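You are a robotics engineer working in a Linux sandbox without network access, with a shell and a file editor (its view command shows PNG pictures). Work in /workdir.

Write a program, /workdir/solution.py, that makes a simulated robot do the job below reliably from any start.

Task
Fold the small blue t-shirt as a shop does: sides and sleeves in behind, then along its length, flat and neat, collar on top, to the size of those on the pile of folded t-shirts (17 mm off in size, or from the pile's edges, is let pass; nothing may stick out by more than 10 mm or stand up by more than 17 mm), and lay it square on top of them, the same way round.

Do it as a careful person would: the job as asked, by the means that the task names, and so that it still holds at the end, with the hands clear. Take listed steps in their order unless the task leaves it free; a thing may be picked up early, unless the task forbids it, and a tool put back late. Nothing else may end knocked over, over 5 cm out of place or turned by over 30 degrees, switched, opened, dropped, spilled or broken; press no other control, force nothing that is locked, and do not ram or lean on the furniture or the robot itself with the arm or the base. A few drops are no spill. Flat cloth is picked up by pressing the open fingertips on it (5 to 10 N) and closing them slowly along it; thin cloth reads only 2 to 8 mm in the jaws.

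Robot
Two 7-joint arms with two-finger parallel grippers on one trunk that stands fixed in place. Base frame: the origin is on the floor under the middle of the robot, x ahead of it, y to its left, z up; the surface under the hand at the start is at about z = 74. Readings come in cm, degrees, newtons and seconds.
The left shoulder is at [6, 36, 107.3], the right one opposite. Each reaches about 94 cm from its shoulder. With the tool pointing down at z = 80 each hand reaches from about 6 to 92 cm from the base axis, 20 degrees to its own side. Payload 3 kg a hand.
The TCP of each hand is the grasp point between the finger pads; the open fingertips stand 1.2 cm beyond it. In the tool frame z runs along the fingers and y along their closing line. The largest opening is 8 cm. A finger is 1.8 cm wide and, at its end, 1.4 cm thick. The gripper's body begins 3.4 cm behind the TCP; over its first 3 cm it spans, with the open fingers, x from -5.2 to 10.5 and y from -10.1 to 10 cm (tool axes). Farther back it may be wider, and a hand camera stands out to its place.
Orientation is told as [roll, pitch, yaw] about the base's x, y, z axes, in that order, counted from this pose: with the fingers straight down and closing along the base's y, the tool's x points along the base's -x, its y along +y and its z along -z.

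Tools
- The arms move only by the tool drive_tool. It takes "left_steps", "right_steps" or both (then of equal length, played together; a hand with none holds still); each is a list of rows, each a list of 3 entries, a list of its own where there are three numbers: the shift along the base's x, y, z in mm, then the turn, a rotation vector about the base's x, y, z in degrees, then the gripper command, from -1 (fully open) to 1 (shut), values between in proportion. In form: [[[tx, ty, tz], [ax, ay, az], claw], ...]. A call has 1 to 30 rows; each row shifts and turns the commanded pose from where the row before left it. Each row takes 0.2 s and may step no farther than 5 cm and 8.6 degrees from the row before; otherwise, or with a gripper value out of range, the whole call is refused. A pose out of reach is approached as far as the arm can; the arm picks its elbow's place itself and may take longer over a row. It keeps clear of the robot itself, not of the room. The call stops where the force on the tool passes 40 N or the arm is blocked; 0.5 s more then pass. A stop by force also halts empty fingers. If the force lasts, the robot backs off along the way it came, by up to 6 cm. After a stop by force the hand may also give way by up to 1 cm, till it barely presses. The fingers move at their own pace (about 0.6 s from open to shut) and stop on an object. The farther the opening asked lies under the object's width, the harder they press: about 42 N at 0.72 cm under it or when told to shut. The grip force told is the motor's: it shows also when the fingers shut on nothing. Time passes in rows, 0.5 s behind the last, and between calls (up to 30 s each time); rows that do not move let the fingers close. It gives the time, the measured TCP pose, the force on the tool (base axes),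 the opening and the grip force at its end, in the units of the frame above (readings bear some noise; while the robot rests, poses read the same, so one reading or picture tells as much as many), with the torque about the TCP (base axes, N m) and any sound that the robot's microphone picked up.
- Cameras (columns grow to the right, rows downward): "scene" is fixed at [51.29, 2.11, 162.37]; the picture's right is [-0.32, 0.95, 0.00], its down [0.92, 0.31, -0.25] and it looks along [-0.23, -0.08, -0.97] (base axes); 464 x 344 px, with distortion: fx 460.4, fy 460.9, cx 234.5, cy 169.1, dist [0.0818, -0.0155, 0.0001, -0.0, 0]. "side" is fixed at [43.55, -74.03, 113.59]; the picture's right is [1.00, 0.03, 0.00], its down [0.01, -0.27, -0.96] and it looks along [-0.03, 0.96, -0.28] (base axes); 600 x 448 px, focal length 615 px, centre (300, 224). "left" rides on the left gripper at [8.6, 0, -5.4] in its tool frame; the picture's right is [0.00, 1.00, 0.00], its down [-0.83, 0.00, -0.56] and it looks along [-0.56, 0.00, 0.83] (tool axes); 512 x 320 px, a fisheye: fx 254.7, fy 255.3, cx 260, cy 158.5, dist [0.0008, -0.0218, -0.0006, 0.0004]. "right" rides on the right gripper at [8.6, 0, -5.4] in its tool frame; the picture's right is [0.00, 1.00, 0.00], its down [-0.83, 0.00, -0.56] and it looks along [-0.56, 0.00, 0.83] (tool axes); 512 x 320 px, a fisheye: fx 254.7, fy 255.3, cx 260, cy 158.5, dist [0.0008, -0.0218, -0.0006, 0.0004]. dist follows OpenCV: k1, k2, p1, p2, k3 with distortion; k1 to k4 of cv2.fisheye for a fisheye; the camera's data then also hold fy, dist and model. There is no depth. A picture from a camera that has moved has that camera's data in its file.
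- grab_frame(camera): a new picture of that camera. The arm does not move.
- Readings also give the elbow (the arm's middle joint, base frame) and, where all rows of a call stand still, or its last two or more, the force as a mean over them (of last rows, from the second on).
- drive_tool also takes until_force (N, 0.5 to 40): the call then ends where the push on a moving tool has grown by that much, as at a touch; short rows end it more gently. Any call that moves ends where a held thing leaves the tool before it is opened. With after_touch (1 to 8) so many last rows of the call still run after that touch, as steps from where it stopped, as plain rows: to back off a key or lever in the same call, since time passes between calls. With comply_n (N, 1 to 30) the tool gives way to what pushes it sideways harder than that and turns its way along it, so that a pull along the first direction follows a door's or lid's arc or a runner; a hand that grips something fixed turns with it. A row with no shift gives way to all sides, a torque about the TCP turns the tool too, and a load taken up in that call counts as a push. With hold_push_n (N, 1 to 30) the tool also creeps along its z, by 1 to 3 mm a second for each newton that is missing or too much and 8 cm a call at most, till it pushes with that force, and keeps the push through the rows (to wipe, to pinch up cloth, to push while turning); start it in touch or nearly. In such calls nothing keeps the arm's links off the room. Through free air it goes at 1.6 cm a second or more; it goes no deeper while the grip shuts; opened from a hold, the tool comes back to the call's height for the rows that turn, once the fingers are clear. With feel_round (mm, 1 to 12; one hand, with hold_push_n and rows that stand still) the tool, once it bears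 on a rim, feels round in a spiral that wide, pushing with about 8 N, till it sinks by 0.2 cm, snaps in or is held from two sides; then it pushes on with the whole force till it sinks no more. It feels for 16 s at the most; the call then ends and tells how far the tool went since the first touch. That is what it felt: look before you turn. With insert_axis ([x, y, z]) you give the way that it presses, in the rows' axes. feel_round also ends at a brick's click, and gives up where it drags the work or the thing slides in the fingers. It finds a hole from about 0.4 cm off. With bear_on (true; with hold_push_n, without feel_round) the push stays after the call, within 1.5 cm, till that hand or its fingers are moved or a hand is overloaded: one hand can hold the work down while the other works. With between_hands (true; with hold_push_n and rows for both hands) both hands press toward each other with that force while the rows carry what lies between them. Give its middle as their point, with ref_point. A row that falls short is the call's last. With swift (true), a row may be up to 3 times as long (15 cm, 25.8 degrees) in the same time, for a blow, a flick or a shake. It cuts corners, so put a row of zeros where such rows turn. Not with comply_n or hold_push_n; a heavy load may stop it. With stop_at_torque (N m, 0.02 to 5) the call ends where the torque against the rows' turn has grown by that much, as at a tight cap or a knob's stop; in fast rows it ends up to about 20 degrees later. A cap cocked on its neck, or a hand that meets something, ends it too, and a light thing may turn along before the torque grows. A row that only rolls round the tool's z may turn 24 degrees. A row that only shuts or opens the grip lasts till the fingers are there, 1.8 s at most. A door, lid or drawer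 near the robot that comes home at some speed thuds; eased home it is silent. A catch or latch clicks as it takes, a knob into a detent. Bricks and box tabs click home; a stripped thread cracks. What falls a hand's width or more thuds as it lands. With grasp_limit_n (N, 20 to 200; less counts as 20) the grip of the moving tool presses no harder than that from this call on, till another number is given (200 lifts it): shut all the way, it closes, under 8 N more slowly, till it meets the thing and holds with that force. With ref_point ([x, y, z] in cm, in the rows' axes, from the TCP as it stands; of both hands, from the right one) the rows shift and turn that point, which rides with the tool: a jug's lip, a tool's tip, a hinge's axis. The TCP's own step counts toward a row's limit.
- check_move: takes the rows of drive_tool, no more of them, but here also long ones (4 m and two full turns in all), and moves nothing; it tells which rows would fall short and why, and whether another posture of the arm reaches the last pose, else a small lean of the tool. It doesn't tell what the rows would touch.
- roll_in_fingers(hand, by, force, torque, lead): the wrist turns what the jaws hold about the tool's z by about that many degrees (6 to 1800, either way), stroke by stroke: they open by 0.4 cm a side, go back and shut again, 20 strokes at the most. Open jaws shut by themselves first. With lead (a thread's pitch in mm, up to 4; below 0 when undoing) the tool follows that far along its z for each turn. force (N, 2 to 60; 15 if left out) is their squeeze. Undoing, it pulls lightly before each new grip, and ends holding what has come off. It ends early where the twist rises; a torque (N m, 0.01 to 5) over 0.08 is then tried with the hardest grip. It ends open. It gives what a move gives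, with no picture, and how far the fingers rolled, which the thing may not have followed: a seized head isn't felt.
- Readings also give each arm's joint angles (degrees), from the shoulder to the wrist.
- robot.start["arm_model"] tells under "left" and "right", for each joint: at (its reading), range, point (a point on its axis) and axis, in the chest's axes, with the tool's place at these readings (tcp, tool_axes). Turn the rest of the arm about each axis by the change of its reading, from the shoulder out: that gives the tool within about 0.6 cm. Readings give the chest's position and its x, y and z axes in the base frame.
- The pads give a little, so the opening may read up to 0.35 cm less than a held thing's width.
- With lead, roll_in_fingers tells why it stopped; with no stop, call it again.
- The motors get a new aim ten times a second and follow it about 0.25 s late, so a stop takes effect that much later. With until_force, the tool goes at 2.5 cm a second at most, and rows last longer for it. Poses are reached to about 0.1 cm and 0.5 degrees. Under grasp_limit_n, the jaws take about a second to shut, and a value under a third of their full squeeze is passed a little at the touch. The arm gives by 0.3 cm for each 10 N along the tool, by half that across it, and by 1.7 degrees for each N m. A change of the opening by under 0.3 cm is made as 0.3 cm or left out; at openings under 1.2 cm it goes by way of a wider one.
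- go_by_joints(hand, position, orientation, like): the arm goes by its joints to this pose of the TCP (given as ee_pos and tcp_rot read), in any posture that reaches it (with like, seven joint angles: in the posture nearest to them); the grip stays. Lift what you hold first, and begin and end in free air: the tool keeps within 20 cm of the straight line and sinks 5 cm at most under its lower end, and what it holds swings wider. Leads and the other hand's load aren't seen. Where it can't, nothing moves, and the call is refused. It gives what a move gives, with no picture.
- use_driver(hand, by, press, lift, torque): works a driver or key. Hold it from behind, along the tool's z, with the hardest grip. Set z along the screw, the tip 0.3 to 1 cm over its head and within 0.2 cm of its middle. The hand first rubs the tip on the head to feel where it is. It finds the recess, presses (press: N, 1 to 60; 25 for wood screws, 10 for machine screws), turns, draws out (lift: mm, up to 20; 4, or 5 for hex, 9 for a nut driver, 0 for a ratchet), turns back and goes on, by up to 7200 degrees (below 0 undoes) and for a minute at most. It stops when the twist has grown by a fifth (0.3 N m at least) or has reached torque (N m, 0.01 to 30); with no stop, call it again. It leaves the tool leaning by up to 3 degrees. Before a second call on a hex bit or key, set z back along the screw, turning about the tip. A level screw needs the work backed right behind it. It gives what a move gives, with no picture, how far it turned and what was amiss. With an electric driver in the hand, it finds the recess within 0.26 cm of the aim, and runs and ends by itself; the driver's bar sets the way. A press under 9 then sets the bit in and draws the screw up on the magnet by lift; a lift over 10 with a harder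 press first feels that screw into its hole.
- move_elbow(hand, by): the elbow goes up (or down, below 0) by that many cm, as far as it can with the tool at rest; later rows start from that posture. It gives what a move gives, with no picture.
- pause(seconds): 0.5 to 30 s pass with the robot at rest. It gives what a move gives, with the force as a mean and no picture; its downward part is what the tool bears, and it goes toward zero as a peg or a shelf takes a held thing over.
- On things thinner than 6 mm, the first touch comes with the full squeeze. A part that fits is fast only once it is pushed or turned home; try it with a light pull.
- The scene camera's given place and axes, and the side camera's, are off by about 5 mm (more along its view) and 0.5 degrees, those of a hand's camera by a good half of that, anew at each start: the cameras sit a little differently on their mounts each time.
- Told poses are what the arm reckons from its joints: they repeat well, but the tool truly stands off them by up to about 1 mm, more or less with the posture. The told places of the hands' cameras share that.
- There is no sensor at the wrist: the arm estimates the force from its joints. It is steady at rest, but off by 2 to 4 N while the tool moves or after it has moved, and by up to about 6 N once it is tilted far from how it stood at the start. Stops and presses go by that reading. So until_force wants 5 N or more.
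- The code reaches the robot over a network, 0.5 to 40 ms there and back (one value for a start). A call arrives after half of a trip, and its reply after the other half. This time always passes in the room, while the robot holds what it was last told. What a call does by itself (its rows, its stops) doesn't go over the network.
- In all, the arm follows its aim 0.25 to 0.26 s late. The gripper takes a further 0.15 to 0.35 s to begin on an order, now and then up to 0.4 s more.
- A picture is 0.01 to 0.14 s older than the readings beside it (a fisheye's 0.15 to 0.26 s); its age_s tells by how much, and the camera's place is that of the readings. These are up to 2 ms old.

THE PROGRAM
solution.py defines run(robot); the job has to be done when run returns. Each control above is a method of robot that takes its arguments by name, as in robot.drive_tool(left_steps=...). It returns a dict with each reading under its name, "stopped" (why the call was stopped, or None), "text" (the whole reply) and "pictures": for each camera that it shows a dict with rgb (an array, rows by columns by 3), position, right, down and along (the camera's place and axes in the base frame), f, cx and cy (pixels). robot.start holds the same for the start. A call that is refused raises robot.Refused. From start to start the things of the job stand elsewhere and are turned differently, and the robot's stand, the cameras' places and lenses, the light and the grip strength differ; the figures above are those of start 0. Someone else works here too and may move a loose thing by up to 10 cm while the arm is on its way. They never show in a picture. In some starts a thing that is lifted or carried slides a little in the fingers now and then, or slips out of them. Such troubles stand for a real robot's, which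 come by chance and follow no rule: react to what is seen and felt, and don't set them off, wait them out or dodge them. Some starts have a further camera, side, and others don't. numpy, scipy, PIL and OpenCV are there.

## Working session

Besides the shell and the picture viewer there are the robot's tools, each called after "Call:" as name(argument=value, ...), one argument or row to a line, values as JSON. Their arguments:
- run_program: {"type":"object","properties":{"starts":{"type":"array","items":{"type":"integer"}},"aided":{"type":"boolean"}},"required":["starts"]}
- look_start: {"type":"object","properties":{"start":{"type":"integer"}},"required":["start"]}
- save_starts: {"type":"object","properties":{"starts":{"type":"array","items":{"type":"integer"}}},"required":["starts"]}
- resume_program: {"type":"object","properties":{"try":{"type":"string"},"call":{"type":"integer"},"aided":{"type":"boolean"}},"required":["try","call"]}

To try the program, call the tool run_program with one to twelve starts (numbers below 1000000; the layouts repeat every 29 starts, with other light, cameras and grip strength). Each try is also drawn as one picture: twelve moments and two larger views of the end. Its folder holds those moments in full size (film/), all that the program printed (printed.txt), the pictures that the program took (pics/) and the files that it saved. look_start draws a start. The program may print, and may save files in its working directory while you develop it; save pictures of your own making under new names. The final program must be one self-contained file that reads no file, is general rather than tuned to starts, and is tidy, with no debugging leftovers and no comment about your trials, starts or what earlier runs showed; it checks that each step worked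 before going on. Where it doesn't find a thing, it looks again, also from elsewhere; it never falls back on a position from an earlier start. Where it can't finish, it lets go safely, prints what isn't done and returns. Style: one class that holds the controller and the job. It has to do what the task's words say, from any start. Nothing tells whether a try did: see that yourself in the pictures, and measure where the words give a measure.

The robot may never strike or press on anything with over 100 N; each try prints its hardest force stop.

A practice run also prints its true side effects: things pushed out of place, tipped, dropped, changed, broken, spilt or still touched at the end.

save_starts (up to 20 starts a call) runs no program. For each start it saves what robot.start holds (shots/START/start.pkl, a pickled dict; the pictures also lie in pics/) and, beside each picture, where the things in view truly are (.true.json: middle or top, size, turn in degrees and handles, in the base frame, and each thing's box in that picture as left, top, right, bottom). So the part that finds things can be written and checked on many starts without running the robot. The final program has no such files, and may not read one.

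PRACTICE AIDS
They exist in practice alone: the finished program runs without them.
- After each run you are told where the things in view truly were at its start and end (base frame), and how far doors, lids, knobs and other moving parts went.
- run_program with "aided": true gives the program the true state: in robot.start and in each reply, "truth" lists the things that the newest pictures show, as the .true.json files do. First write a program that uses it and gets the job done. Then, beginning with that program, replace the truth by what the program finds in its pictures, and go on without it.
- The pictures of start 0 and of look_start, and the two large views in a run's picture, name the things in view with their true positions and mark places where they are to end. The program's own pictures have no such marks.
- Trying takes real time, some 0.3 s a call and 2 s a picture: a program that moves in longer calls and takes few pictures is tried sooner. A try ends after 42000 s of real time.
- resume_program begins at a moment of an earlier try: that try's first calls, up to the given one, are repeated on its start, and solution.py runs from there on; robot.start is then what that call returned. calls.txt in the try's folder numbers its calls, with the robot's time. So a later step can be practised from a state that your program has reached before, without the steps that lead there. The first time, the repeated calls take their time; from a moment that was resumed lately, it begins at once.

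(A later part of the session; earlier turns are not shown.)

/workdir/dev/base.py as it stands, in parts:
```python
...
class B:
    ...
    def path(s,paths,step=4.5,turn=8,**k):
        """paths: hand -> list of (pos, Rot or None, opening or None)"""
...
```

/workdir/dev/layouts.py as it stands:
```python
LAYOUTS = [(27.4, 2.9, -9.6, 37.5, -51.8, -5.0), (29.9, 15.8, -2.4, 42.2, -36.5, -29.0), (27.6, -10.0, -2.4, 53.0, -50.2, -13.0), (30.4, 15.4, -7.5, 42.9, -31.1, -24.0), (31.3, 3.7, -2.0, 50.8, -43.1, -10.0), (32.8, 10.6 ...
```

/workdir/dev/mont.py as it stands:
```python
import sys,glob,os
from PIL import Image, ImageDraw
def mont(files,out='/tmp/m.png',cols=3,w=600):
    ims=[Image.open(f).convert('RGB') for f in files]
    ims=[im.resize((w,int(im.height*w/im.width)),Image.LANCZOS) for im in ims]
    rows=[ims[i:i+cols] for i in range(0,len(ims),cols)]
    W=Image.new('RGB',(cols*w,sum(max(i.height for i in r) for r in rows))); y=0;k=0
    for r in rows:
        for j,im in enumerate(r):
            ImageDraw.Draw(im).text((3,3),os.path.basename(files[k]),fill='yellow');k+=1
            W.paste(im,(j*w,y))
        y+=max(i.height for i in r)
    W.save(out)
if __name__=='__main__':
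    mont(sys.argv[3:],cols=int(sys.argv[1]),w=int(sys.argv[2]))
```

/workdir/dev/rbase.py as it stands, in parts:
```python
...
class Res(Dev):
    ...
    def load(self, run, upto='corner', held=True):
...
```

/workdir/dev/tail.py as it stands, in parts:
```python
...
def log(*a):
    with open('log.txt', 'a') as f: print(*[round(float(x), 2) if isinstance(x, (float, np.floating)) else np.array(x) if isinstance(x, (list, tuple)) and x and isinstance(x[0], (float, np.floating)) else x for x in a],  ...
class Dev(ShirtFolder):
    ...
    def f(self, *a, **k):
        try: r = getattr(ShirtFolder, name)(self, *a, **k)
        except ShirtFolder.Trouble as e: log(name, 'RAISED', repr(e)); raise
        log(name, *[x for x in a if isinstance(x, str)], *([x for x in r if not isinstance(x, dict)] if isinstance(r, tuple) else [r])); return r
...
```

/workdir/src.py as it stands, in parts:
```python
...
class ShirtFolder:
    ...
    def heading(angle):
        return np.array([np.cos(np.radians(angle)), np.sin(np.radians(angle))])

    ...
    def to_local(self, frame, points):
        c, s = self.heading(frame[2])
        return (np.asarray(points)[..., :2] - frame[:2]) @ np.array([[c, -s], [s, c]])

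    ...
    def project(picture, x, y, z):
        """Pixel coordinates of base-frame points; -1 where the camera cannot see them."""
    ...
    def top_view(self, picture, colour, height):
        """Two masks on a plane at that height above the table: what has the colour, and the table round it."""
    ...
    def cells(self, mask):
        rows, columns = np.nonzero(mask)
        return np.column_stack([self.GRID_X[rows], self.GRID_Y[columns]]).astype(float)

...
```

```bash
cd /workdir; cat dev/tail.py; cat dev/var.py; ls runs/029_start147; cat dev/drag.py; cat dev/endview.py
```

```text
import os, pickle, time, traceback
START = int(os.getcwd().split('start')[-1]) if 'start' in os.getcwd() else 0
np.set_printoptions(precision=2, suppress=True, linewidth=250)
def log(*a):
    with open('log.txt', 'a') as f: print(*[round(float(x), 2) if isinstance(x, (float, np.floating)) else np.array(x) if isinstance(x, (list, tuple)) and x and isinstance(x[0], (float, np.floating)) else x for x in a], file=f)
class Dev(ShirtFolder):
    n = 0; truth = None; LIMIT = None; PATS = ()
    def snap(self, tag, *cams):
        out = []
        for c in cams:
            try: r = self.robot.grab_frame(camera=c)
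            except Exception: continue
            p = r['pictures'][c]; out.append(self.corrected(c, p)); self.truth = r.get('truth')
            pickle.dump(out[-1], open(f'{self.n:02d}{tag}_{c}.pkl', 'wb')); cv2.imwrite(f'{self.n:02d}{tag}_{c}.png', p['rgb'][..., ::-1])
        self.n += 1
        return out
    def look(self, *cams):
        out = self.snap('look', *cams); log('  look', self.n - 1)
        for t in self.truth or []:
            if 'red t' in t['name']: log('  Tred', t['centre'], t['yaw'] + 90)
            if 'blue t' in t['name']: log('  Tblue', t['centre'], t['own_corners'], t['neck'], 'top', t['top_z'], t['corners'])
        return out
    def show(self, hands, stopped):
        s = self.state
        log('  t=%.1f' % s['t'], stopped or '', *['|%s %s err%s F%s o%.2f g%.0f' % (h[0], s[h+'_ee_pos'], self.place_of(h)-self.sent[h][0], s[h+'_contact_force'], s[h+'_opening'], s[h+'_grasp_force']) for h in hands])
        log('    J', *['%s %s' % (s[h+'_elbow'], s[h+'_joint angles']) for h in hands])
    def drive(self, rows, **o):
        if self.LIMIT and not o: o['grasp_limit_n'] = self.LIMIT
        stopped = super().drive(rows, **o); self.show(rows, stopped)
        if stopped and 'hold_push_n' not in o: log('STOP', {h: p[-1] for h, p in rows.items()}, stopped, self.state['text'][600:1200].replace('\n', ' / '))
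        return stopped
    def raise_elbow(self, hand):
        t = self.state['t']; super().raise_elbow(hand)
        if self.state['t'] != t: log('elbow', hand); self.show([hand], self.state['stopped'])
    def pinch(self, grips, *a, **k):
        r = super().pinch(grips, *a, **k); log('pinch', [(self.state[h+'_opening'], self.state[h+'_grasp_force']) for h in grips]); return r
    def fit(self, points, frame):
        f, m = super().fit(points, frame)
        if len(points): b = self.outside(self.shape(), self.to_local(f, points)); log('fit', len(self.folded), f, m, 'stray', np.percentile(np.append(b[b < 18], 0), 98))
        return f, m
    def beyond_packet(self, points):
        b = super().beyond_packet(points); log('corner', len(points), np.percentile(np.abs(b), 70), np.median(b)); return b
    def trailing_corner(self, track):
        v = super().trailing_corner(track); log('tail', self.to_local(track, self.aim['right']), v); return v
def logged(name):
    def f(self, *a, **k):
        try: r = getattr(ShirtFolder, name)(self, *a, **k)
        except ShirtFolder.Trouble as e: log(name, 'RAISED', repr(e)); raise
        log(name, *[x for x in a if isinstance(x, str)], *([x for x in r if not isinstance(x, dict)] if isinstance(r, tuple) else [r])); return r
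    setattr(Dev, name, f)
for name in 'feel measure_folded better_place staging_place side_is_in length_is_folded lies_on_pile fold_side fold_length lay_on_pile square_up'.split(): logged(name)
def run(robot):
    d = Dev(robot); d.__dict__.update(VARIANTS.get(START, {})); log(VARIANTS.get(START, {}))
    try:
        d.run()
    except Exception as e: log('EXC', traceback.format_exc(limit=-4)); print('EXC', repr(e)[:150])
    d.snap('end', 'side', 'scene')
VARIANTS={}
00look_left.pkl
00look_left.png
00look_right.pkl
00look_right.png
00look_scene.pkl
00look_scene.png
00look_side.pkl
00look_side.png
01look_left.pkl
01look_left.png
01look_right.pkl
01look_right.png
01look_scene.pkl
01look_scene.png
01look_side.pkl
01look_side.png
02look_left.pkl
02look_left.png
02look_right.pkl
02look_right.png
03look_right.pkl
03look_right.png
04look_right.pkl
04look_right.png
05look_left.pkl
05look_left.png
05look_right.pkl
05look_right.png
06look_left.pkl
06look_left.png
06look_right.pkl
06look_right.png
07look_left.pkl
07look_left.png
07look_right.pkl
07look_right.png
08look_left.pkl
08look_left.png
08look_right.pkl
08look_right.png
09look_left.pkl
09look_left.png
09look_right.pkl
09look_right.png
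10look_left.pkl
10look_left.png
10look_right.pkl
10look_right.png
11look_right.pkl
11look_right.png
12look_right.pkl
12look_right.png
13look_right.pkl
13look_right.png
14look_right.pkl
14look_right.png
15look_right.pkl
15look_right.png
16look_right.pkl
16look_right.png
17look_right.pkl
17look_right.png
18look_right.pkl
18look_right.png
19look_right.pkl
19look_right.png
20look_right.pkl
20look_right.png
21end_scene.pkl
21end_scene.png
21end_side.pkl
21end_side.png
calls.txt
film
film.png
log.txt
pics
printed.txt
solution.py
import sys,re,numpy as np
np.set_printoptions(precision=1,suppress=True,linewidth=220,floatmode='fixed')
def R(a): a=np.radians(a); return np.array([[np.cos(a),-np.sin(a)],[np.sin(a),np.cos(a)]])
def nums(l): return np.array([float(x) for x in re.findall(r'-?\d+\.?\d*',l)])
def ang(v): return np.degrees(np.arctan2(v[1],v[0]))
def quad(c): # fold-right, fold-left, collar-right, collar-left
    return c[np.lexsort((c[:,1],c[:,0]>c[:,0].mean()))]
def heads(q): return np.array([ang(q[2]-q[0]),ang(q[3]-q[1]),ang(q[1]-q[0])-90])
for d in sys.argv[1:]:
    T=None; st=0; H=[]
    for l in open(d+'/log.txt'):
        if 'Tblue' in l: v=nums(l); T=dict(c=v[:3],own=v[3:15].reshape(4,3),neck=v[15:18],top=v[18],cor=v[19:31].reshape(4,3))
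        if 'Tred' in l: red=nums(l)
        if l.startswith('measure_folded red'): P=nums(l)
        if l.startswith('measure_folded blue') and st==0: B=nums(l)
        if l.startswith('corner') and st==0: st=1; T0=T; red0=red
        if st==1 and l.startswith('  t=') and nums(l.split('|')[1])[-2]<1: H.append(nums(l.split('|')[1]))
        if st==1 and l.startswith('measure_folded blue'):
            loc=lambda p:(p[...,:2]-red0[:2])@R(red0[3]); E=nums(l)
            q0=quad((T0['cor'][:,:2]-B[:2])@R(B[2])); q1=quad(loc(T['cor'])); g0,g1=loc(H[0]),loc(H[-1])
            print(d[5:],'pile err',loc(P),'%.1f'%(P[2]-red0[3]),'| before',loc(B),'bend %.1f'%(B[2]-red0[3]),B[3:5],'true heads',heads(q0),'grip',(H[0][:2]-B[:2])@R(B[2]),'com',(T0['c'][:2]-B[:2])@R(B[2]),'line %.1f'%(ang(loc(T0['c'])-g0)-B[2]+red0[3]))
            print('      end grip',g1,'o',H[0][-2:],H[-1][-2:],'com',loc(T['c']),'line %.1f'%ang(loc(T['c'])-g1),'heads',heads(q1),'seen',loc(E),'%.1f'%(E[2]-red0[3]),E[3:5],'q',q1.ravel(),'redmove',loc(red))
            break
# top views of the last right-camera picture of each run dir, in the true pile frame, with the pile's true rectangle
import sys,glob,re,pickle,json,os,cv2,numpy as np
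sys.path[:0]=['/workdir','/workdir/dev']
import src
exec(open('/workdir/dev/layouts.py').read())
F=src.ShirtFolder; ims=[]; K=int(os.environ.get('K',-1)); H=float(os.environ.get('H',79.4)); S=15
for d in sys.argv[1:]:
    n=int(d.rstrip('/').split('start')[-1]); P=np.array(LAYOUTS[n%29][3:])
    fs=sorted(glob.glob(d+'/*look_right.pkl'))
    if fs: p=pickle.load(open(fs[K],'rb'))
    else:
        f=sorted(glob.glob(d+'/pics/*_right.png'))[K]; j=json.load(open(f[:-3]+'json')); p={**j,'rgb':cv2.imread(f)[...,::-1]}
    a,b=np.meshgrid(np.arange(16,-16,-1/S),np.arange(14,-14,-1/S),indexing='ij'); c,s=np.cos(np.radians(P[2])),np.sin(np.radians(P[2]))
    u,v=F.project(p,(P[0]+c*a-s*b).astype('f4'),(P[1]+s*a+c*b).astype('f4'),np.float32(H))
    im=cv2.remap(np.ascontiguousarray(p['rgb'][...,::-1]),u,v,cv2.INTER_CUBIC).astype('f4'); im=np.clip(im*230/np.percentile(im,97),0,255).astype('u1')
    cv2.rectangle(im,(int((14-9.45)*S),int((16-11.45)*S)),(int((14+9.45)*S),int((16+11.45)*S)),(255,255,255),1)
    cv2.putText(im,f'{n} L{n%29}',(5,18),0,.6,(255,255,255),2); ims.append(im)
C=4
while len(ims)%C: ims.append(ims[0]*0)
cv2.imwrite('/tmp/m.png',np.vstack([np.hstack(ims[i:i+C]) for i in range(0,len(ims),C)]))
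```

```bash
cd /workdir; cat dev/mock.py; cat dev/ed.py
```

```text
# offline dry run with synthetic pictures and perfect arms: catches exceptions, prints plans, reach and hand distances
import sys; sys.path[:0]=['/workdir','/workdir/dev']
import src, time, pickle, cv2, numpy as np, traceback
from scipy.spatial.transform import Rotation as Ro
exec(open('/workdir/dev/layouts.py').read())
FRONT=[20,20,20,20,25,30,20,30,30,20,20,20,20,20,25,25,20,20,30,35,20,25,25,20,20,20,25,30,20]
np.set_printoptions(precision=1,suppress=True,linewidth=200)
F=src.ShirtFolder
def tb(f,l):
    c,s=np.cos(np.radians(f[2])),np.sin(np.radians(f[2])); return np.asarray(l)@np.array([[c,s],[-s,c]])+f[:2]
def tl(f,p):
    c,s=np.cos(np.radians(f[2])),np.sin(np.radians(f[2])); return (p-f[:2])@np.array([[c,-s],[s,c]])
def inpoly(loc,poly):
    m=np.zeros((1200,1200),'u1'); cv2.fillPoly(m,[np.round(poly[:,::-1]*10+600).astype('i4')],1)
    i=np.clip(np.round(loc*10+600),0,1199).astype(int); return m[i[...,0],i[...,1]]>0
OUT=np.vstack([F.HALF_OUTLINE,F.HALF_OUTLINE[::-1]*(1,-1)])
def pk(l,w):
    h=np.array([(-l/2,0),(-l/2,w/2),(l/2-2,w/2),(l/2-1.4,7),(l/2,5.4),(l/2-1.6,0)]); return np.vstack([h,h[::-1]*(1,-1)])
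def arm(h,p,r):
    S=F.SHOULDER[h]; o=(p-S)*(1,1,0); o/=np.linalg.norm(o); top=p+r.apply((0,0,20.7)); W=top-8.8*o; d=min(np.linalg.norm(W-S),71.9); u=(W-S)/np.linalg.norm(W-S)
    a=(32.7**2-39.3**2+d*d)/(2*d); v=np.array([0,0,1.])-u[2]*u; v/=np.linalg.norm(v); E=S+a*u+np.sqrt(max(32.7**2-a*a,0))*v
    return np.vstack([np.linspace(S,E,8),np.linspace(E,W,20),np.linspace(W,top,5),np.linspace(top,p+r.apply((0,0,6)),6)])
class Refused(Exception): pass
class R:
    Refused=Refused
    def __init__(s,n):
        s.n=n; s.calls=[]; s.real=pickle.load(open(f'/workdir/shots/{n}/start.pkl','rb')); s.t=0
        s.h={h:[np.array(s.real[h+'_ee_pos'],float),Ro.from_euler('xyz',s.real[h+'_tcp_rot'],degrees=True),8.0] for h in F.HANDS}
        s.shirt=np.array(LAYOUTS[n][:3]); s.pile=np.array(LAYOUTS[n][3:]); s.folded=set(); s.packet=None; s.floor=0
        s.start={**s.real}; s.far={h:(0,0) for h in F.HANDS}; s.near={h:(99,0) for h in F.HANDS}; s.gap=(99,0); s.tag=''; s.arms={}
    def read(s,stopped=None):
        d={'t':s.t,'stopped':stopped}
        for h,(p,r,o) in s.h.items():
            d.update({h+'_ee_pos':list(p),h+'_tcp_rot':list(r.as_euler('xyz',degrees=True)),h+'_opening':max(o,0.3),h+'_grasp_force':30*(o<.3),h+'_elbow':list((p+F.SHOULDER[h])/2),h+'_contact_force':[0,0,0],h+'_joint angles':[0]*7})
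        return d
    def drive_tool(s,left_steps=None,right_steps=None,until_force=None,**k):
        st={h:v for h,v in (('left',left_steps),('right',right_steps)) if v}
        n=len(next(iter(st.values()))); assert 1<=n<=30 and all(len(v)==n for v in st.values())
        s.calls.append((s.tag,[]))
        for i in range(n):
            s.t+=.2
            for h,v in st.items():
                a,b,c=v[i]; assert np.linalg.norm(a)<=50 and np.linalg.norm(b)<=8.6 and -1<=c<=1,(a,b,c)
                s.h[h]=[s.h[h][0]+np.array(a)/10,Ro.from_rotvec(b,degrees=True)*s.h[h][1],4*(1-c)]
                p,r,_=s.h[h]; o=(p-F.SHOULDER[h])*(1,1,0); w=p+r.apply((0,0,20.7))-8.8*o/np.linalg.norm(o); d=np.linalg.norm(w-F.SHOULDER[h])
                s.far[h]=max(s.far[h],(round(d,1),s.tag),key=lambda x:x[0]); s.near[h]=min(s.near[h],(round(d,1),s.tag),key=lambda x:x[0])
                if until_force:
                    z=75.3+4.1*(np.abs(tl(s.pile,p[:2]))<(11,9)).all()
                    if p[2]<z: p[2]=z; s.t+=.5; return s.read('touch')
            s.calls[-1][1].append([np.r_[p,r.as_quat()] for p,r,_ in s.h.values()])
            pts=[np.array([p+r.apply((x,y,z)) for x in(-10.5,-5,0,5) for y in np.linspace(-10,10,5) for z in (3.4,10)]+[p]) for p,r,_ in s.h.values()]
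            s.gap=min(s.gap,(round(np.linalg.norm(pts[0][:,None]-pts[1],axis=2).min(),1),s.tag),key=lambda x:x[0])
            A=[arm(h,p,r) for h,(p,r,_) in s.h.items()]; g=np.linalg.norm(A[0][:,None]-A[1],axis=2).min(); s.arms[s.tag+str(len(s.folded))]=min(s.arms.get(s.tag+str(len(s.folded)),99),g)
        s.t+=.5
        if k.get('hold_push_n'):
            h=next(iter(st)); p=s.h[h][0]; p[2]=75.45+3.5*(np.abs(tl(s.pile,p[:2]))<(11,9)).all(); return {**s.read(),h+'_contact_force':[0,0,9]}
        return s.read()
    def move_elbow(s,**k): return s.read()
    def grab_frame(s,camera):
        if camera not in s.h or s.t==0: return {**s.read(),'pictures':{camera:s.real['pictures'][camera]}}
        p,r,_=s.h[camera]; T=lambda v:r.apply(np.array(v)*(-1,1,-1))
        pic=dict(position=p+T((8.6,0,-5.4)),right=T((0,1,0)),down=T((-.829,0,-.559)),along=T((-.559,0,.829)),f=255,cx=256,cy=160,model='fisheye',dist=[0]*4)
        u,v=np.meshgrid((np.arange(512)-256)/255,(np.arange(320)-160)/255); th=np.hypot(u,v)+1e-9
        ray=(np.sin(th)/th)[...,None]*(u[...,None]*pic['right']+v[...,None]*pic['down'])+np.cos(th)[...,None]*pic['along']
        hit=lambda z:pic['position'][:2]+ray[...,:2]*((z-pic['position'][2])/np.minimum(ray[...,2],-1e-3))[...,None]
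        im=np.zeros((320,512,3),'u1')+(150,150,120); q=hit(74); fx=FRONT[s.n]
        im[(q[...,0]>fx)&(q[...,0]<fx+75)&(q[...,1]<55)&(q[...,1]>-72)&~((q[...,0]>fx+66)&(q[...,1]<-42))]=(200,150,85)
        im[inpoly(tl(s.pile,hit(77.2)),pk(21.6,17.7))]=(190,70,65)
        if s.packet is None:
            l=tl(s.shirt,hit(74.3)); m=inpoly(l,OUT)
            for h in s.folded: m&=l[...,1]*F.SIDE[h]<9.4
        else: m=inpoly(tl(s.packet,hit(75+s.floor)),pk(22.6,18.9))
        im[m]=(50,105,160); im[250:,190:225]=40; im[250:,290:325]=40
        pic['rgb']=im.astype('u1'); return {**s.read(),'pictures':{camera:pic}}
class M(F):
    def camera_offset(s,h): return 0.0
    def slide(s,frame,goals,*a):
        s.robot.tag='slide'; super().slide(frame,goals,*a); r=s.robot
        if r.packet is None: r.shirt=goals[-1].copy()
        else: r.packet=goals[-1]+(0,0,-.04*(goals[-1][2]-frame[2]))
    def turn_over(s,axis,arch,creases,*a):
        r=s.robot; r.tag='turn%d'%axis; super().turn_over(axis,arch,creases,*a)
        if axis: r.folded.add('left' if creases['left']>0 else 'right')
        else: r.packet=np.append(tb(r.shirt,(10,0)),r.shirt[2]+180)
    def let_go(s,onward,*a,**k):
        r=s.robot; r.tag='letgo%d'%len(onward); super().let_go(onward,*a,**k); r.tag='after'
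        if len(onward)==1: r.packet=r.pile.copy(); r.floor=4.2
    def trailing_corner(s,track):
        r=s.robot; g=s.aim['right'][:2]; c=tb(np.append(g,r.pile[2]),(8,7)); r.packet=np.append(c,r.pile[2]); r.tag='drag'
        v=super().trailing_corner(track)
        if V: print('    tail',tl(track,g),'%.1f'%v)
        return v
    def pinch(s,*a): s.robot.tag='pinch'; super().pinch(*a); s.robot.tag='carry'
    def better_place(s,o,strain):
        g=super().better_place(o,strain)
        if g is not None: print('    better',len(s.folded),s.shirt,'%.1f'%strain(s.shirt),'->',g,'%.1f'%strain(g))
        return g
    def staging_place(s):
        g=super().staging_place(); print('    stage',g,'bend %.0f'%(g[2]-s.pile[2])); return g
V=len(sys.argv)==2
for n in map(int,sys.argv[1:]) if sys.argv[1:] else range(29):
    r=R(n); t=time.time()
    try: M(r).run()
    except Exception as e: traceback.print_exc(limit=-3)
    pickle.dump(r.calls,open(f'/tmp/calls{n}.pkl','wb'))
    print(n,'t=%.0f cpu %.0f'%(r.t,time.time()-t),'far',*[f'{v[0]}{v[1]}' for v in r.far.values()],'near',*[f'{v[0]}{v[1]}' for v in r.near.values()],'gap',*r.gap,'ARMS',*[f'{k}:{v:.1f}' for k,v in r.arms.items() if v<15],flush=True)
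class Ed:
    def __init__(s,path): s.path=path; s.s=open(path).read()
    def rep(s,old,new):
        assert old and s.s.count(old)==1,(s.s.count(old),old)
        s.s=s.s.replace(old,new)
    def block(s,start,end,new):
        assert s.s.count(start)==1 and s.s.count(end)==1,(start,end,s.s.count(start),s.s.count(end))
        a,b=s.s.index(start),s.s.index(end); assert a<b
        s.s=s.s[:a]+new+s.s[b:]
    def save(s): open(s.path,'w').write(s.s)
```

```bash
cd /workdir; grep -n -E "tail|look|measure_folded|corner" runs/029_start147/log.txt | tail -30; rm -f /tmp/m.png; python dev/mont.py 3 512 runs/029_start147/1[5-9]look_right.png runs/029_start147/20look_right.png
```

```text
16:  look 3
21:measure_folded red [ 52.75 -50.06 -11.59] [21.81 17.84]
44:  look 4
49:measure_folded red [ 52.62 -50.04 -11.57] [21.63 17.76]
52:  look 5
59:  look 6
79:  look 7
86:  look 8
105:  look 9
117:  look 10
142:  look 11
145:measure_folded blue [ 37.9   -7.12 181.27] [23.21 17.76]
149:  look 12
154:measure_folded red [ 52.77 -50.   -11.5 ] [21.75 17.77]
164:  look 13
167:measure_folded blue [42.6  -7.05  5.34] [21.96 17.95]
174:  look 14
178:measure_folded blue [ 80.06 -32.7    3.61] [22.36 18.08]
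181:  look 15
186:measure_folded red [ 52.68 -50.08 -11.45] [21.73 17.78]
189:  look 16
192:corner 57 0.57 -0.3
200:  look 17
203:tail [24.5  -0.25] -0.94
206:  look 18
209:tail [19.5   2.79] 3.39
212:  look 19
215:tail [14.5  -3.32] 1.73
225:  look 20
229:measure_folded blue [ 53.05 -49.33  -8.49] [22.24 18.86]
```

View /tmp/m.png

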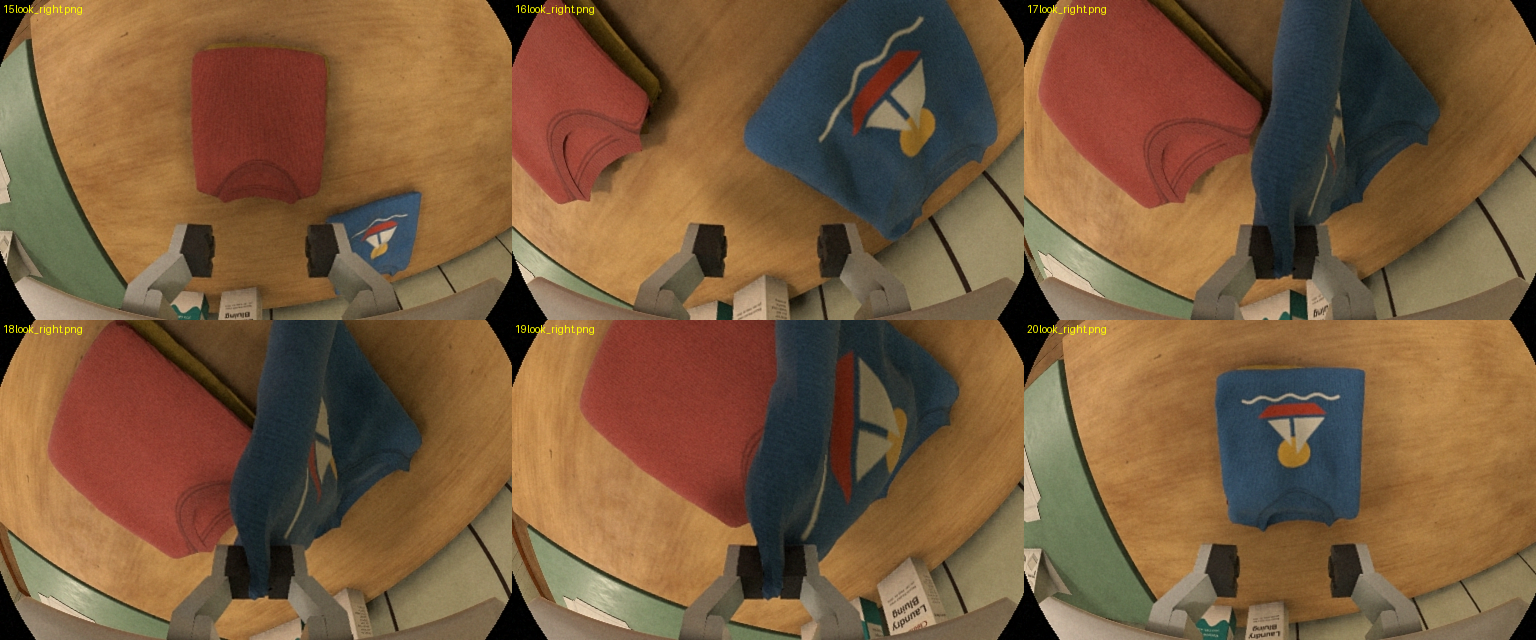

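```bash
cd /workdir; cat > dev/tails.py <<'EOF'
# top views of the three tail pictures of each aided run, with alternative estimators
import sys,re,pickle,glob,cv2,numpy as np
sys.path[:0]=['/workdir','/workdir/dev']
import src
np.set_printoptions(precision=1,suppress=True,linewidth=220,floatmode='fixed')
F=src.ShirtFolder; f=F.__new__(F)
def nums(l): return np.array([float(x) for x in re.findall(r'-?\d+\.?\d*',l)])
rows=[]
for d in sys.argv[1:]:
    feels=[]; ims=[]; out=[]
    for l in open(d+'/log.txt'):
        if l.startswith('feel'): feels.append(nums(l)[0])
        if l.startswith('  look'): k=int(l.split()[1])
        if l.startswith('measure_folded red'): P=nums(l)
        if l.startswith('  t=') and '|r' in l: g=nums(l.split('|r')[1])[:2]
        if l.startswith('tail'):
            v=nums(l); f.table=feels[1]-0.27
            p=pickle.load(open(f'{d}/{k:02d}look_right.pkl','rb'))
            fr=np.array([*g,P[2]+40])
            pts=f.to_local(fr,f.cells(f.top_view(p,'blue',0.7)[0]))
            pts=pts[(np.abs(pts[:,1])<1.3*pts[:,0])&(pts[:,0]<27)]
            r=np.linalg.norm(pts,axis=1); sel=pts[r>np.percentile(r,99.7)-1.5]
            alt=[]
            for a in (15,25):
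                s=pts@f.heading(a); q=pts[s>np.percentile(s,99.7)-1.2]; alt.append(q.mean(0))
            out.append('%5.1f | %5.1f %5.1f %5.1f'%(v[2],v[1]+sel[:,1].mean(),v[1]+alt[0][1],v[1]+alt[1][1]))
            S=8; a,b=np.meshgrid(np.arange(28,8,-1/S),np.arange(14,-14,-1/S),indexing='ij'); c,s=f.heading(fr[2])
            u,w=F.project(p,(fr[0]+c*a-s*b).astype('f4'),(fr[1]+s*a+c*b).astype('f4'),np.float32(f.table+.7))
            im=cv2.remap(np.ascontiguousarray(p['rgb'][...,::-1]),u,w,cv2.INTER_LINEAR)
            for q,col in ((sel.mean(0),(0,0,255)),(alt[0],(0,255,0)),(alt[1],(255,255,255))): cv2.circle(im,(int((14-q[1])*S),int((28-q[0])*S)),3,col,1)
            cv2.putText(im,d.split('start')[-1],(3,14),0,.5,(255,255,255),1); ims.append(im)
    print(d,'  ||  '.join(out))
    while len(ims)<3: ims.insert(0,ims[0]*0)
    rows.append(np.hstack(ims[:3]))
if len(rows)%2: rows.append(rows[0]*0)
cv2.imwrite('/tmp/m.png',np.vstack([np.hstack(rows[i:i+2]) for i in range(0,len(rows),2)]))
EOF
rm -f /tmp/m.png; python dev/tails.py runs/029_*
```

```text
runs/029_start143   3.5 |   3.2   3.3   3.9  ||    2.6 |   2.2   2.3   2.8  ||    1.8 |   1.4   1.8   2.5
runs/029_start147  -0.9 |  -0.8   2.4   2.4  ||    3.4 |   3.5   4.3   4.4  ||    1.7 |   1.8   2.0   2.8
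runs/029_start152   6.2 |   6.1   5.9   6.4  ||    4.8 |   4.8   4.8   5.4  ||    3.6 |   3.7   4.0   4.2
runs/029_start158   1.7 |   1.8   2.0   2.7  ||    1.6 |   1.8   2.1   2.9  ||    2.3 |   2.3   2.7   3.4
runs/029_start164   3.1 |   3.3   3.4   4.0  ||    2.0 |   2.2   2.3   3.0  ||    1.4 |   1.5   2.0   2.5
runs/029_start169   2.0 |   2.0   2.2   2.7  ||    1.7 |   1.7   1.9   2.5  ||    2.0 |   1.9   2.2   2.6
runs/029_start29   2.1 |   2.3   2.7   3.5  ||    1.8 |   1.8   2.4   3.0  ||    1.8 |   1.9   2.5   3.0
runs/029_start41   0.8 |   1.0   1.4   1.7  ||    0.9 |   1.1   1.6   2.0  ||    2.0 |   2.2   2.6   2.9
runs/029_start45   3.1 |   3.0   3.6   4.0  ||    2.4 |   2.4   2.8   3.3  ||    2.1 |   1.9   2.6   2.9
runs/029_start47   3.2 |   3.2   3.1   3.7  ||    2.4 |   2.3   2.3   2.8  ||    1.3 |   1.3   1.5   2.3
runs/029_start50   3.4 |   3.1   3.6   3.8  ||    2.7 |   2.3   2.9   3.0  ||    1.8 |   1.6   1.8   2.0
runs/029_start54   0.9 |   0.7   1.3   1.8  ||    1.0 |   0.7   1.6   1.9  ||    1.5 |   1.2   2.0   2.3
```

View /tmp/m.png

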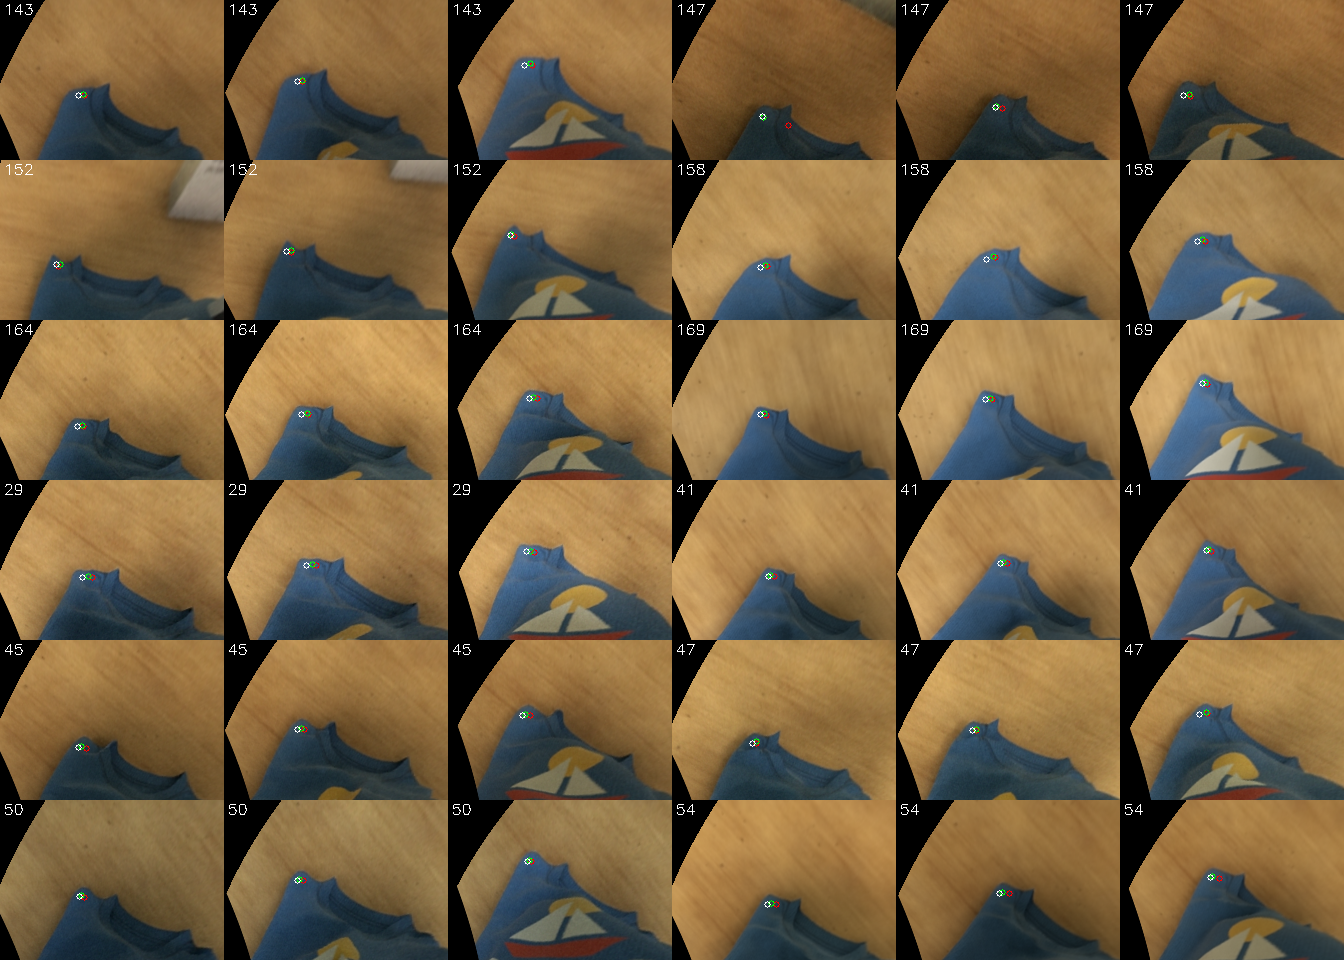

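```bash
cd /workdir; cat > /tmp/c.py <<'EOF'
import sys,pickle,cv2,numpy as np
sys.path[:0]=['/workdir']
p=pickle.load(open('runs/029_start147/17look_right.pkl','rb'))
r,g,b=cv2.split(cv2.GaussianBlur(p['rgb'].astype('f4'),(0,0),.7)); t=r+g+b+15; cool=(b-r)/t
sure=(cool>.12)&(b>1.1*g)
sc=np.where(cv2.dilate(sure.astype('u1'),np.ones((5,5)))>0,cool,np.minimum(cool,-.02))>0
im=np.clip(p['rgb'][...,::-1]*2.,0,255).astype('u1')
m=np.dstack([sure*255,sc*255,(cool>0.05)*255]).astype('u1')
cv2.imwrite('/tmp/m.png',cv2.resize(np.hstack([im,m]),None,fx=1.5,fy=1.5))
for y,x in((110,400),(120,405),(140,375),(100,370),(100,450)): print(r[y,x],g[y,x],b[y,x],cool[y,x])
EOF
rm -f /tmp/m.png; python /tmp/c.py
```

```text
33.942024 46.46579 51.573284 0.11995597
40.351067 52.047684 58.179443 0.107673466
35.03285 43.16651 44.833656 0.071003355
28.05915 40.4796 42.96482 0.117828056
114.36574 81.07691 41.46321 -0.28940386
```

View /tmp/m.png

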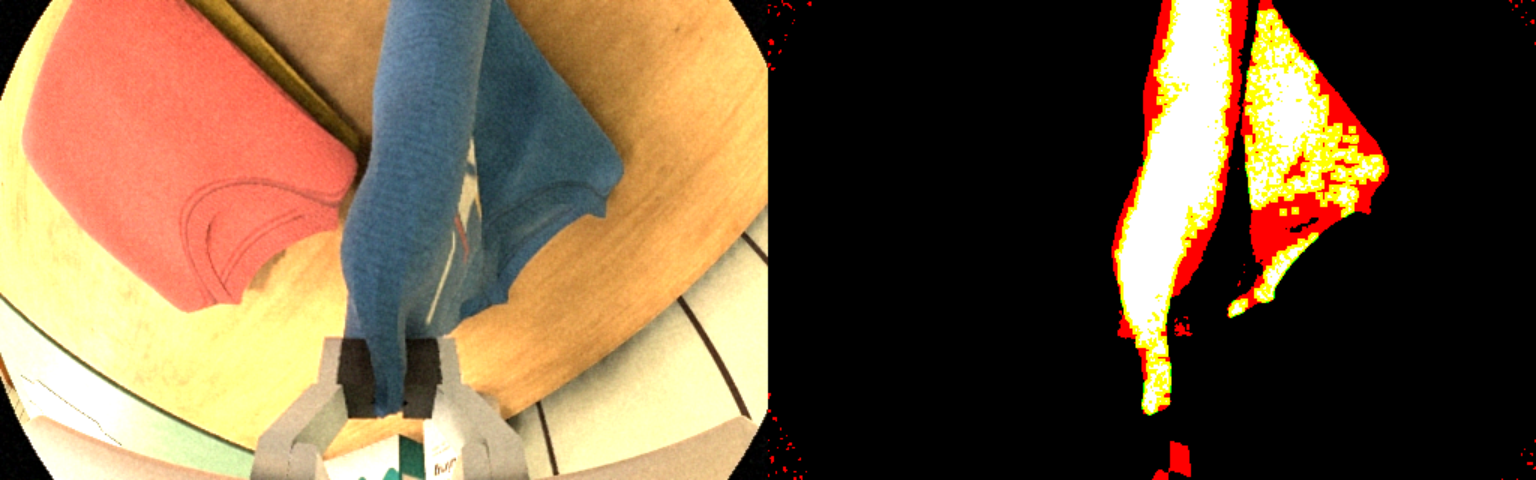

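```bash
cd /workdir; cat > dev/cstat.py <<'EOF'
import sys,pickle,cv2,glob,numpy as np
np.set_printoptions(precision=2,suppress=True,linewidth=220,floatmode='fixed')
R=[]
for d in sorted(glob.glob('runs/0[12][2789]_start*')):
    for cam in ('left','right'):
        fs=sorted(glob.glob(d+f'/*look_{cam}.pkl'))
        if len(fs)<8: continue
        W=[];B=[];G=[]
        for f in fs:
            p=pickle.load(open(f,'rb'))
            r,g,b=cv2.split(cv2.GaussianBlur(p['rgb'].astype('f4'),(0,0),.7)); t=r+g+b+15; cool=(b-r)/t; red=(r-2*g+b)/t-.09
            wood=(cool<-.1)&(red<-.05)
            wood[250:]=0
            W.append((np.median(cool[wood]),np.median(((r-g)/t)[wood]),np.median(t[wood]),wood.mean()))
            bl=cv2.erode(((cool>.03)&(b>g)).astype('u1'),np.ones((7,7)))>0; bl[230:]=0
            B.append(np.percentile(cool[bl],(10,50)) if bl.sum()>2000 else (np.nan,np.nan))
            G.append(np.median(cool[290:310,90:120]))
        W=np.array(W);B=np.array(B)
        R.append((np.median(W[:,0]),f"{d[5:]:14s}{cam[0]} wood {np.median(W[:,0]):.2f} ({W[:,0].min():.2f}..{W[:,0].max():.2f}) warm {np.median(W[:,1]):.3f} t {np.median(W[:,2]):.0f} share {W[:,3].min():.2f} body {np.median(G):.2f} blue med {np.nanmedian(B[:,1]):.2f} min {np.nanmin(B[:,1]):.2f} p10 {np.nanmin(B[:,0]):.2f}"))
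R.sort()
for r in R[:14]+R[14:-10:5]+R[-10:]: print(r[1])
print(len(R))
EOF
python dev/cstat.py
```

```text
029_start147  r wood -0.28 (-0.30..-0.27) warm 0.133 t 336 share 0.33 body -0.12 blue med 0.17 min 0.13 p10 0.10
012_start65   r wood -0.27 (-0.29..-0.26) warm 0.129 t 391 share 0.41 body -0.11 blue med 0.18 min 0.15 p10 0.13
029_start41   l wood -0.26 (-0.27..-0.25) warm 0.126 t 320 share 0.48 body -0.11 blue med 0.20 min 0.17 p10 0.14
018_start114  r wood -0.26 (-0.27..-0.25) warm 0.108 t 354 share 0.34 body -0.09 blue med 0.19 min 0.17 p10 0.14
018_start123  r wood -0.26 (-0.28..-0.25) warm 0.116 t 353 share 0.40 body -0.10 blue med 0.19 min 0.16 p10 0.13
018_start88   l wood -0.26 (-0.27..-0.24) warm 0.112 t 387 share 0.46 body -0.11 blue med 0.19 min 0.15 p10 0.14
012_start82   r wood -0.26 (-0.27..-0.25) warm 0.114 t 337 share 0.37 body -0.11 blue med 0.20 min 0.17 p10 0.14
012_start82   l wood -0.25 (-0.26..-0.24) warm 0.111 t 326 share 0.36 body -0.11 blue med 0.20 min 0.17 p10 0.15
018_start129  l wood -0.25 (-0.26..-0.24) warm 0.111 t 330 share 0.44 body -0.10 blue med 0.21 min 0.18 p10 0.16
018_start129  r wood -0.25 (-0.26..-0.24) warm 0.109 t 343 share 0.40 body -0.09 blue med 0.20 min 0.18 p10 0.15
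029_start143  l wood -0.25 (-0.26..-0.24) warm 0.118 t 357 share 0.44 body -0.11 blue med 0.21 min 0.18 p10 0.15
018_start112  r wood -0.25 (-0.26..-0.24) warm 0.107 t 355 share 0.42 body -0.23 blue med 0.20 min 0.18 p10 0.15
029_start54   r wood -0.25 (-0.26..-0.24) warm 0.107 t 375 share 0.34 body -0.08 blue med 0.20 min 0.17 p10 0.10
017_start89   r wood -0.25 (-0.27..-0.24) warm 0.098 t 410 share 0.33 body -0.08 blue med 0.19 min 0.17 p10 0.13
012_start30   r wood -0.25 (-0.25..-0.23) warm 0.110 t 384 share 0.44 body -0.06 blue med 0.20 min 0.17 p10 0.16
012_start60   l wood -0.25 (-0.25..-0.24) warm 0.099 t 312 share 0.45 body -0.09 blue med 0.21 min 0.20 p10 0.17
012_start64   r wood -0.24 (-0.25..-0.24) warm 0.108 t 367 share 0.33 body -0.09 blue med 0.21 min 0.19 p10 0.15
017_start100  l wood -0.24 (-0.25..-0.22) warm 0.101 t 367 share 0.41 body -0.22 blue med 0.22 min 0.19 p10 0.17
017_start94   l wood -0.24 (-0.25..-0.23) warm 0.100 t 430 share 0.40 body -0.23 blue med 0.21 min 0.18 p10 0.17
018_start127  r wood -0.23 (-0.25..-0.23) warm 0.095 t 369 share 0.35 body -0.07 blue med 0.21 min 0.19 p10 0.15
018_start112  l wood -0.23 (-0.25..-0.22) warm 0.096 t 331 share 0.42 body -0.22 blue med 0.22 min 0.20 p10 0.18
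017_start111  r wood -0.23 (-0.23..-0.22) warm 0.091 t 344 share 0.33 body -0.07 blue med 0.22 min 0.20 p10 0.18
012_start46   l wood -0.23 (-0.23..-0.21) warm 0.094 t 346 share 0.40 body -0.08 blue med 0.23 min 0.21 p10 0.18
017_start111  l wood -0.22 (-0.24..-0.22) warm 0.095 t 368 share 0.35 body -0.11 blue med 0.21 min 0.19 p10 0.17
029_start45   l wood -0.22 (-0.23..-0.21) warm 0.084 t 354 share 0.41 body -0.08 blue med 0.23 min 0.22 p10 0.17
012_start46   r wood -0.22 (-0.23..-0.21) warm 0.090 t 388 share 0.41 body -0.06 blue med 0.23 min 0.21 p10 0.18
029_start47   l wood -0.21 (-0.23..-0.20) warm 0.081 t 389 share 0.39 body -0.06 blue med 0.24 min 0.21 p10 0.19
017_start85   r wood -0.21 (-0.23..-0.21) warm 0.081 t 370 share 0.34 body -0.06 blue med 0.23 min 0.21 p10 0.18
029_start164  l wood -0.21 (-0.22..-0.19) warm 0.072 t 334 share 0.40 body -0.05 blue med 0.25 min 0.23 p10 0.21
029_start169  l wood -0.21 (-0.21..-0.19) warm 0.077 t 319 share 0.33 body -0.06 blue med 0.26 min 0.24 p10 0.21
017_start69   r wood -0.20 (-0.21..-0.20) warm 0.069 t 426 share 0.42 body -0.05 blue med 0.23 min 0.21 p10 0.19
029_start147  l wood -0.20 (-0.21..-0.19) warm 0.072 t 342 share 0.43 body -0.06 blue med 0.25 min 0.22 p10 0.20
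012_start71   r wood -0.20 (-0.21..-0.19) warm 0.084 t 402 share 0.42 body -0.06 blue med 0.25 min 0.22 p10 0.20
029_start50   l wood -0.20 (-0.21..-0.18) warm 0.080 t 313 share 0.41 body -0.06 blue med 0.26 min 0.23 p10 0.21
012_start48   l wood -0.20 (-0.21..-0.19) warm 0.078 t 340 share 0.41 body -0.05 blue med 0.26 min 0.23 p10 0.21
029_start50   r wood -0.19 (-0.21..-0.18) warm 0.073 t 370 share 0.30 body -0.02 blue med 0.25 min 0.20 p10 0.13
018_start119  r wood -0.19 (-0.21..-0.18) warm 0.069 t 350 share 0.38 body -0.01 blue med 0.26 min 0.24 p10 0.20
87
```

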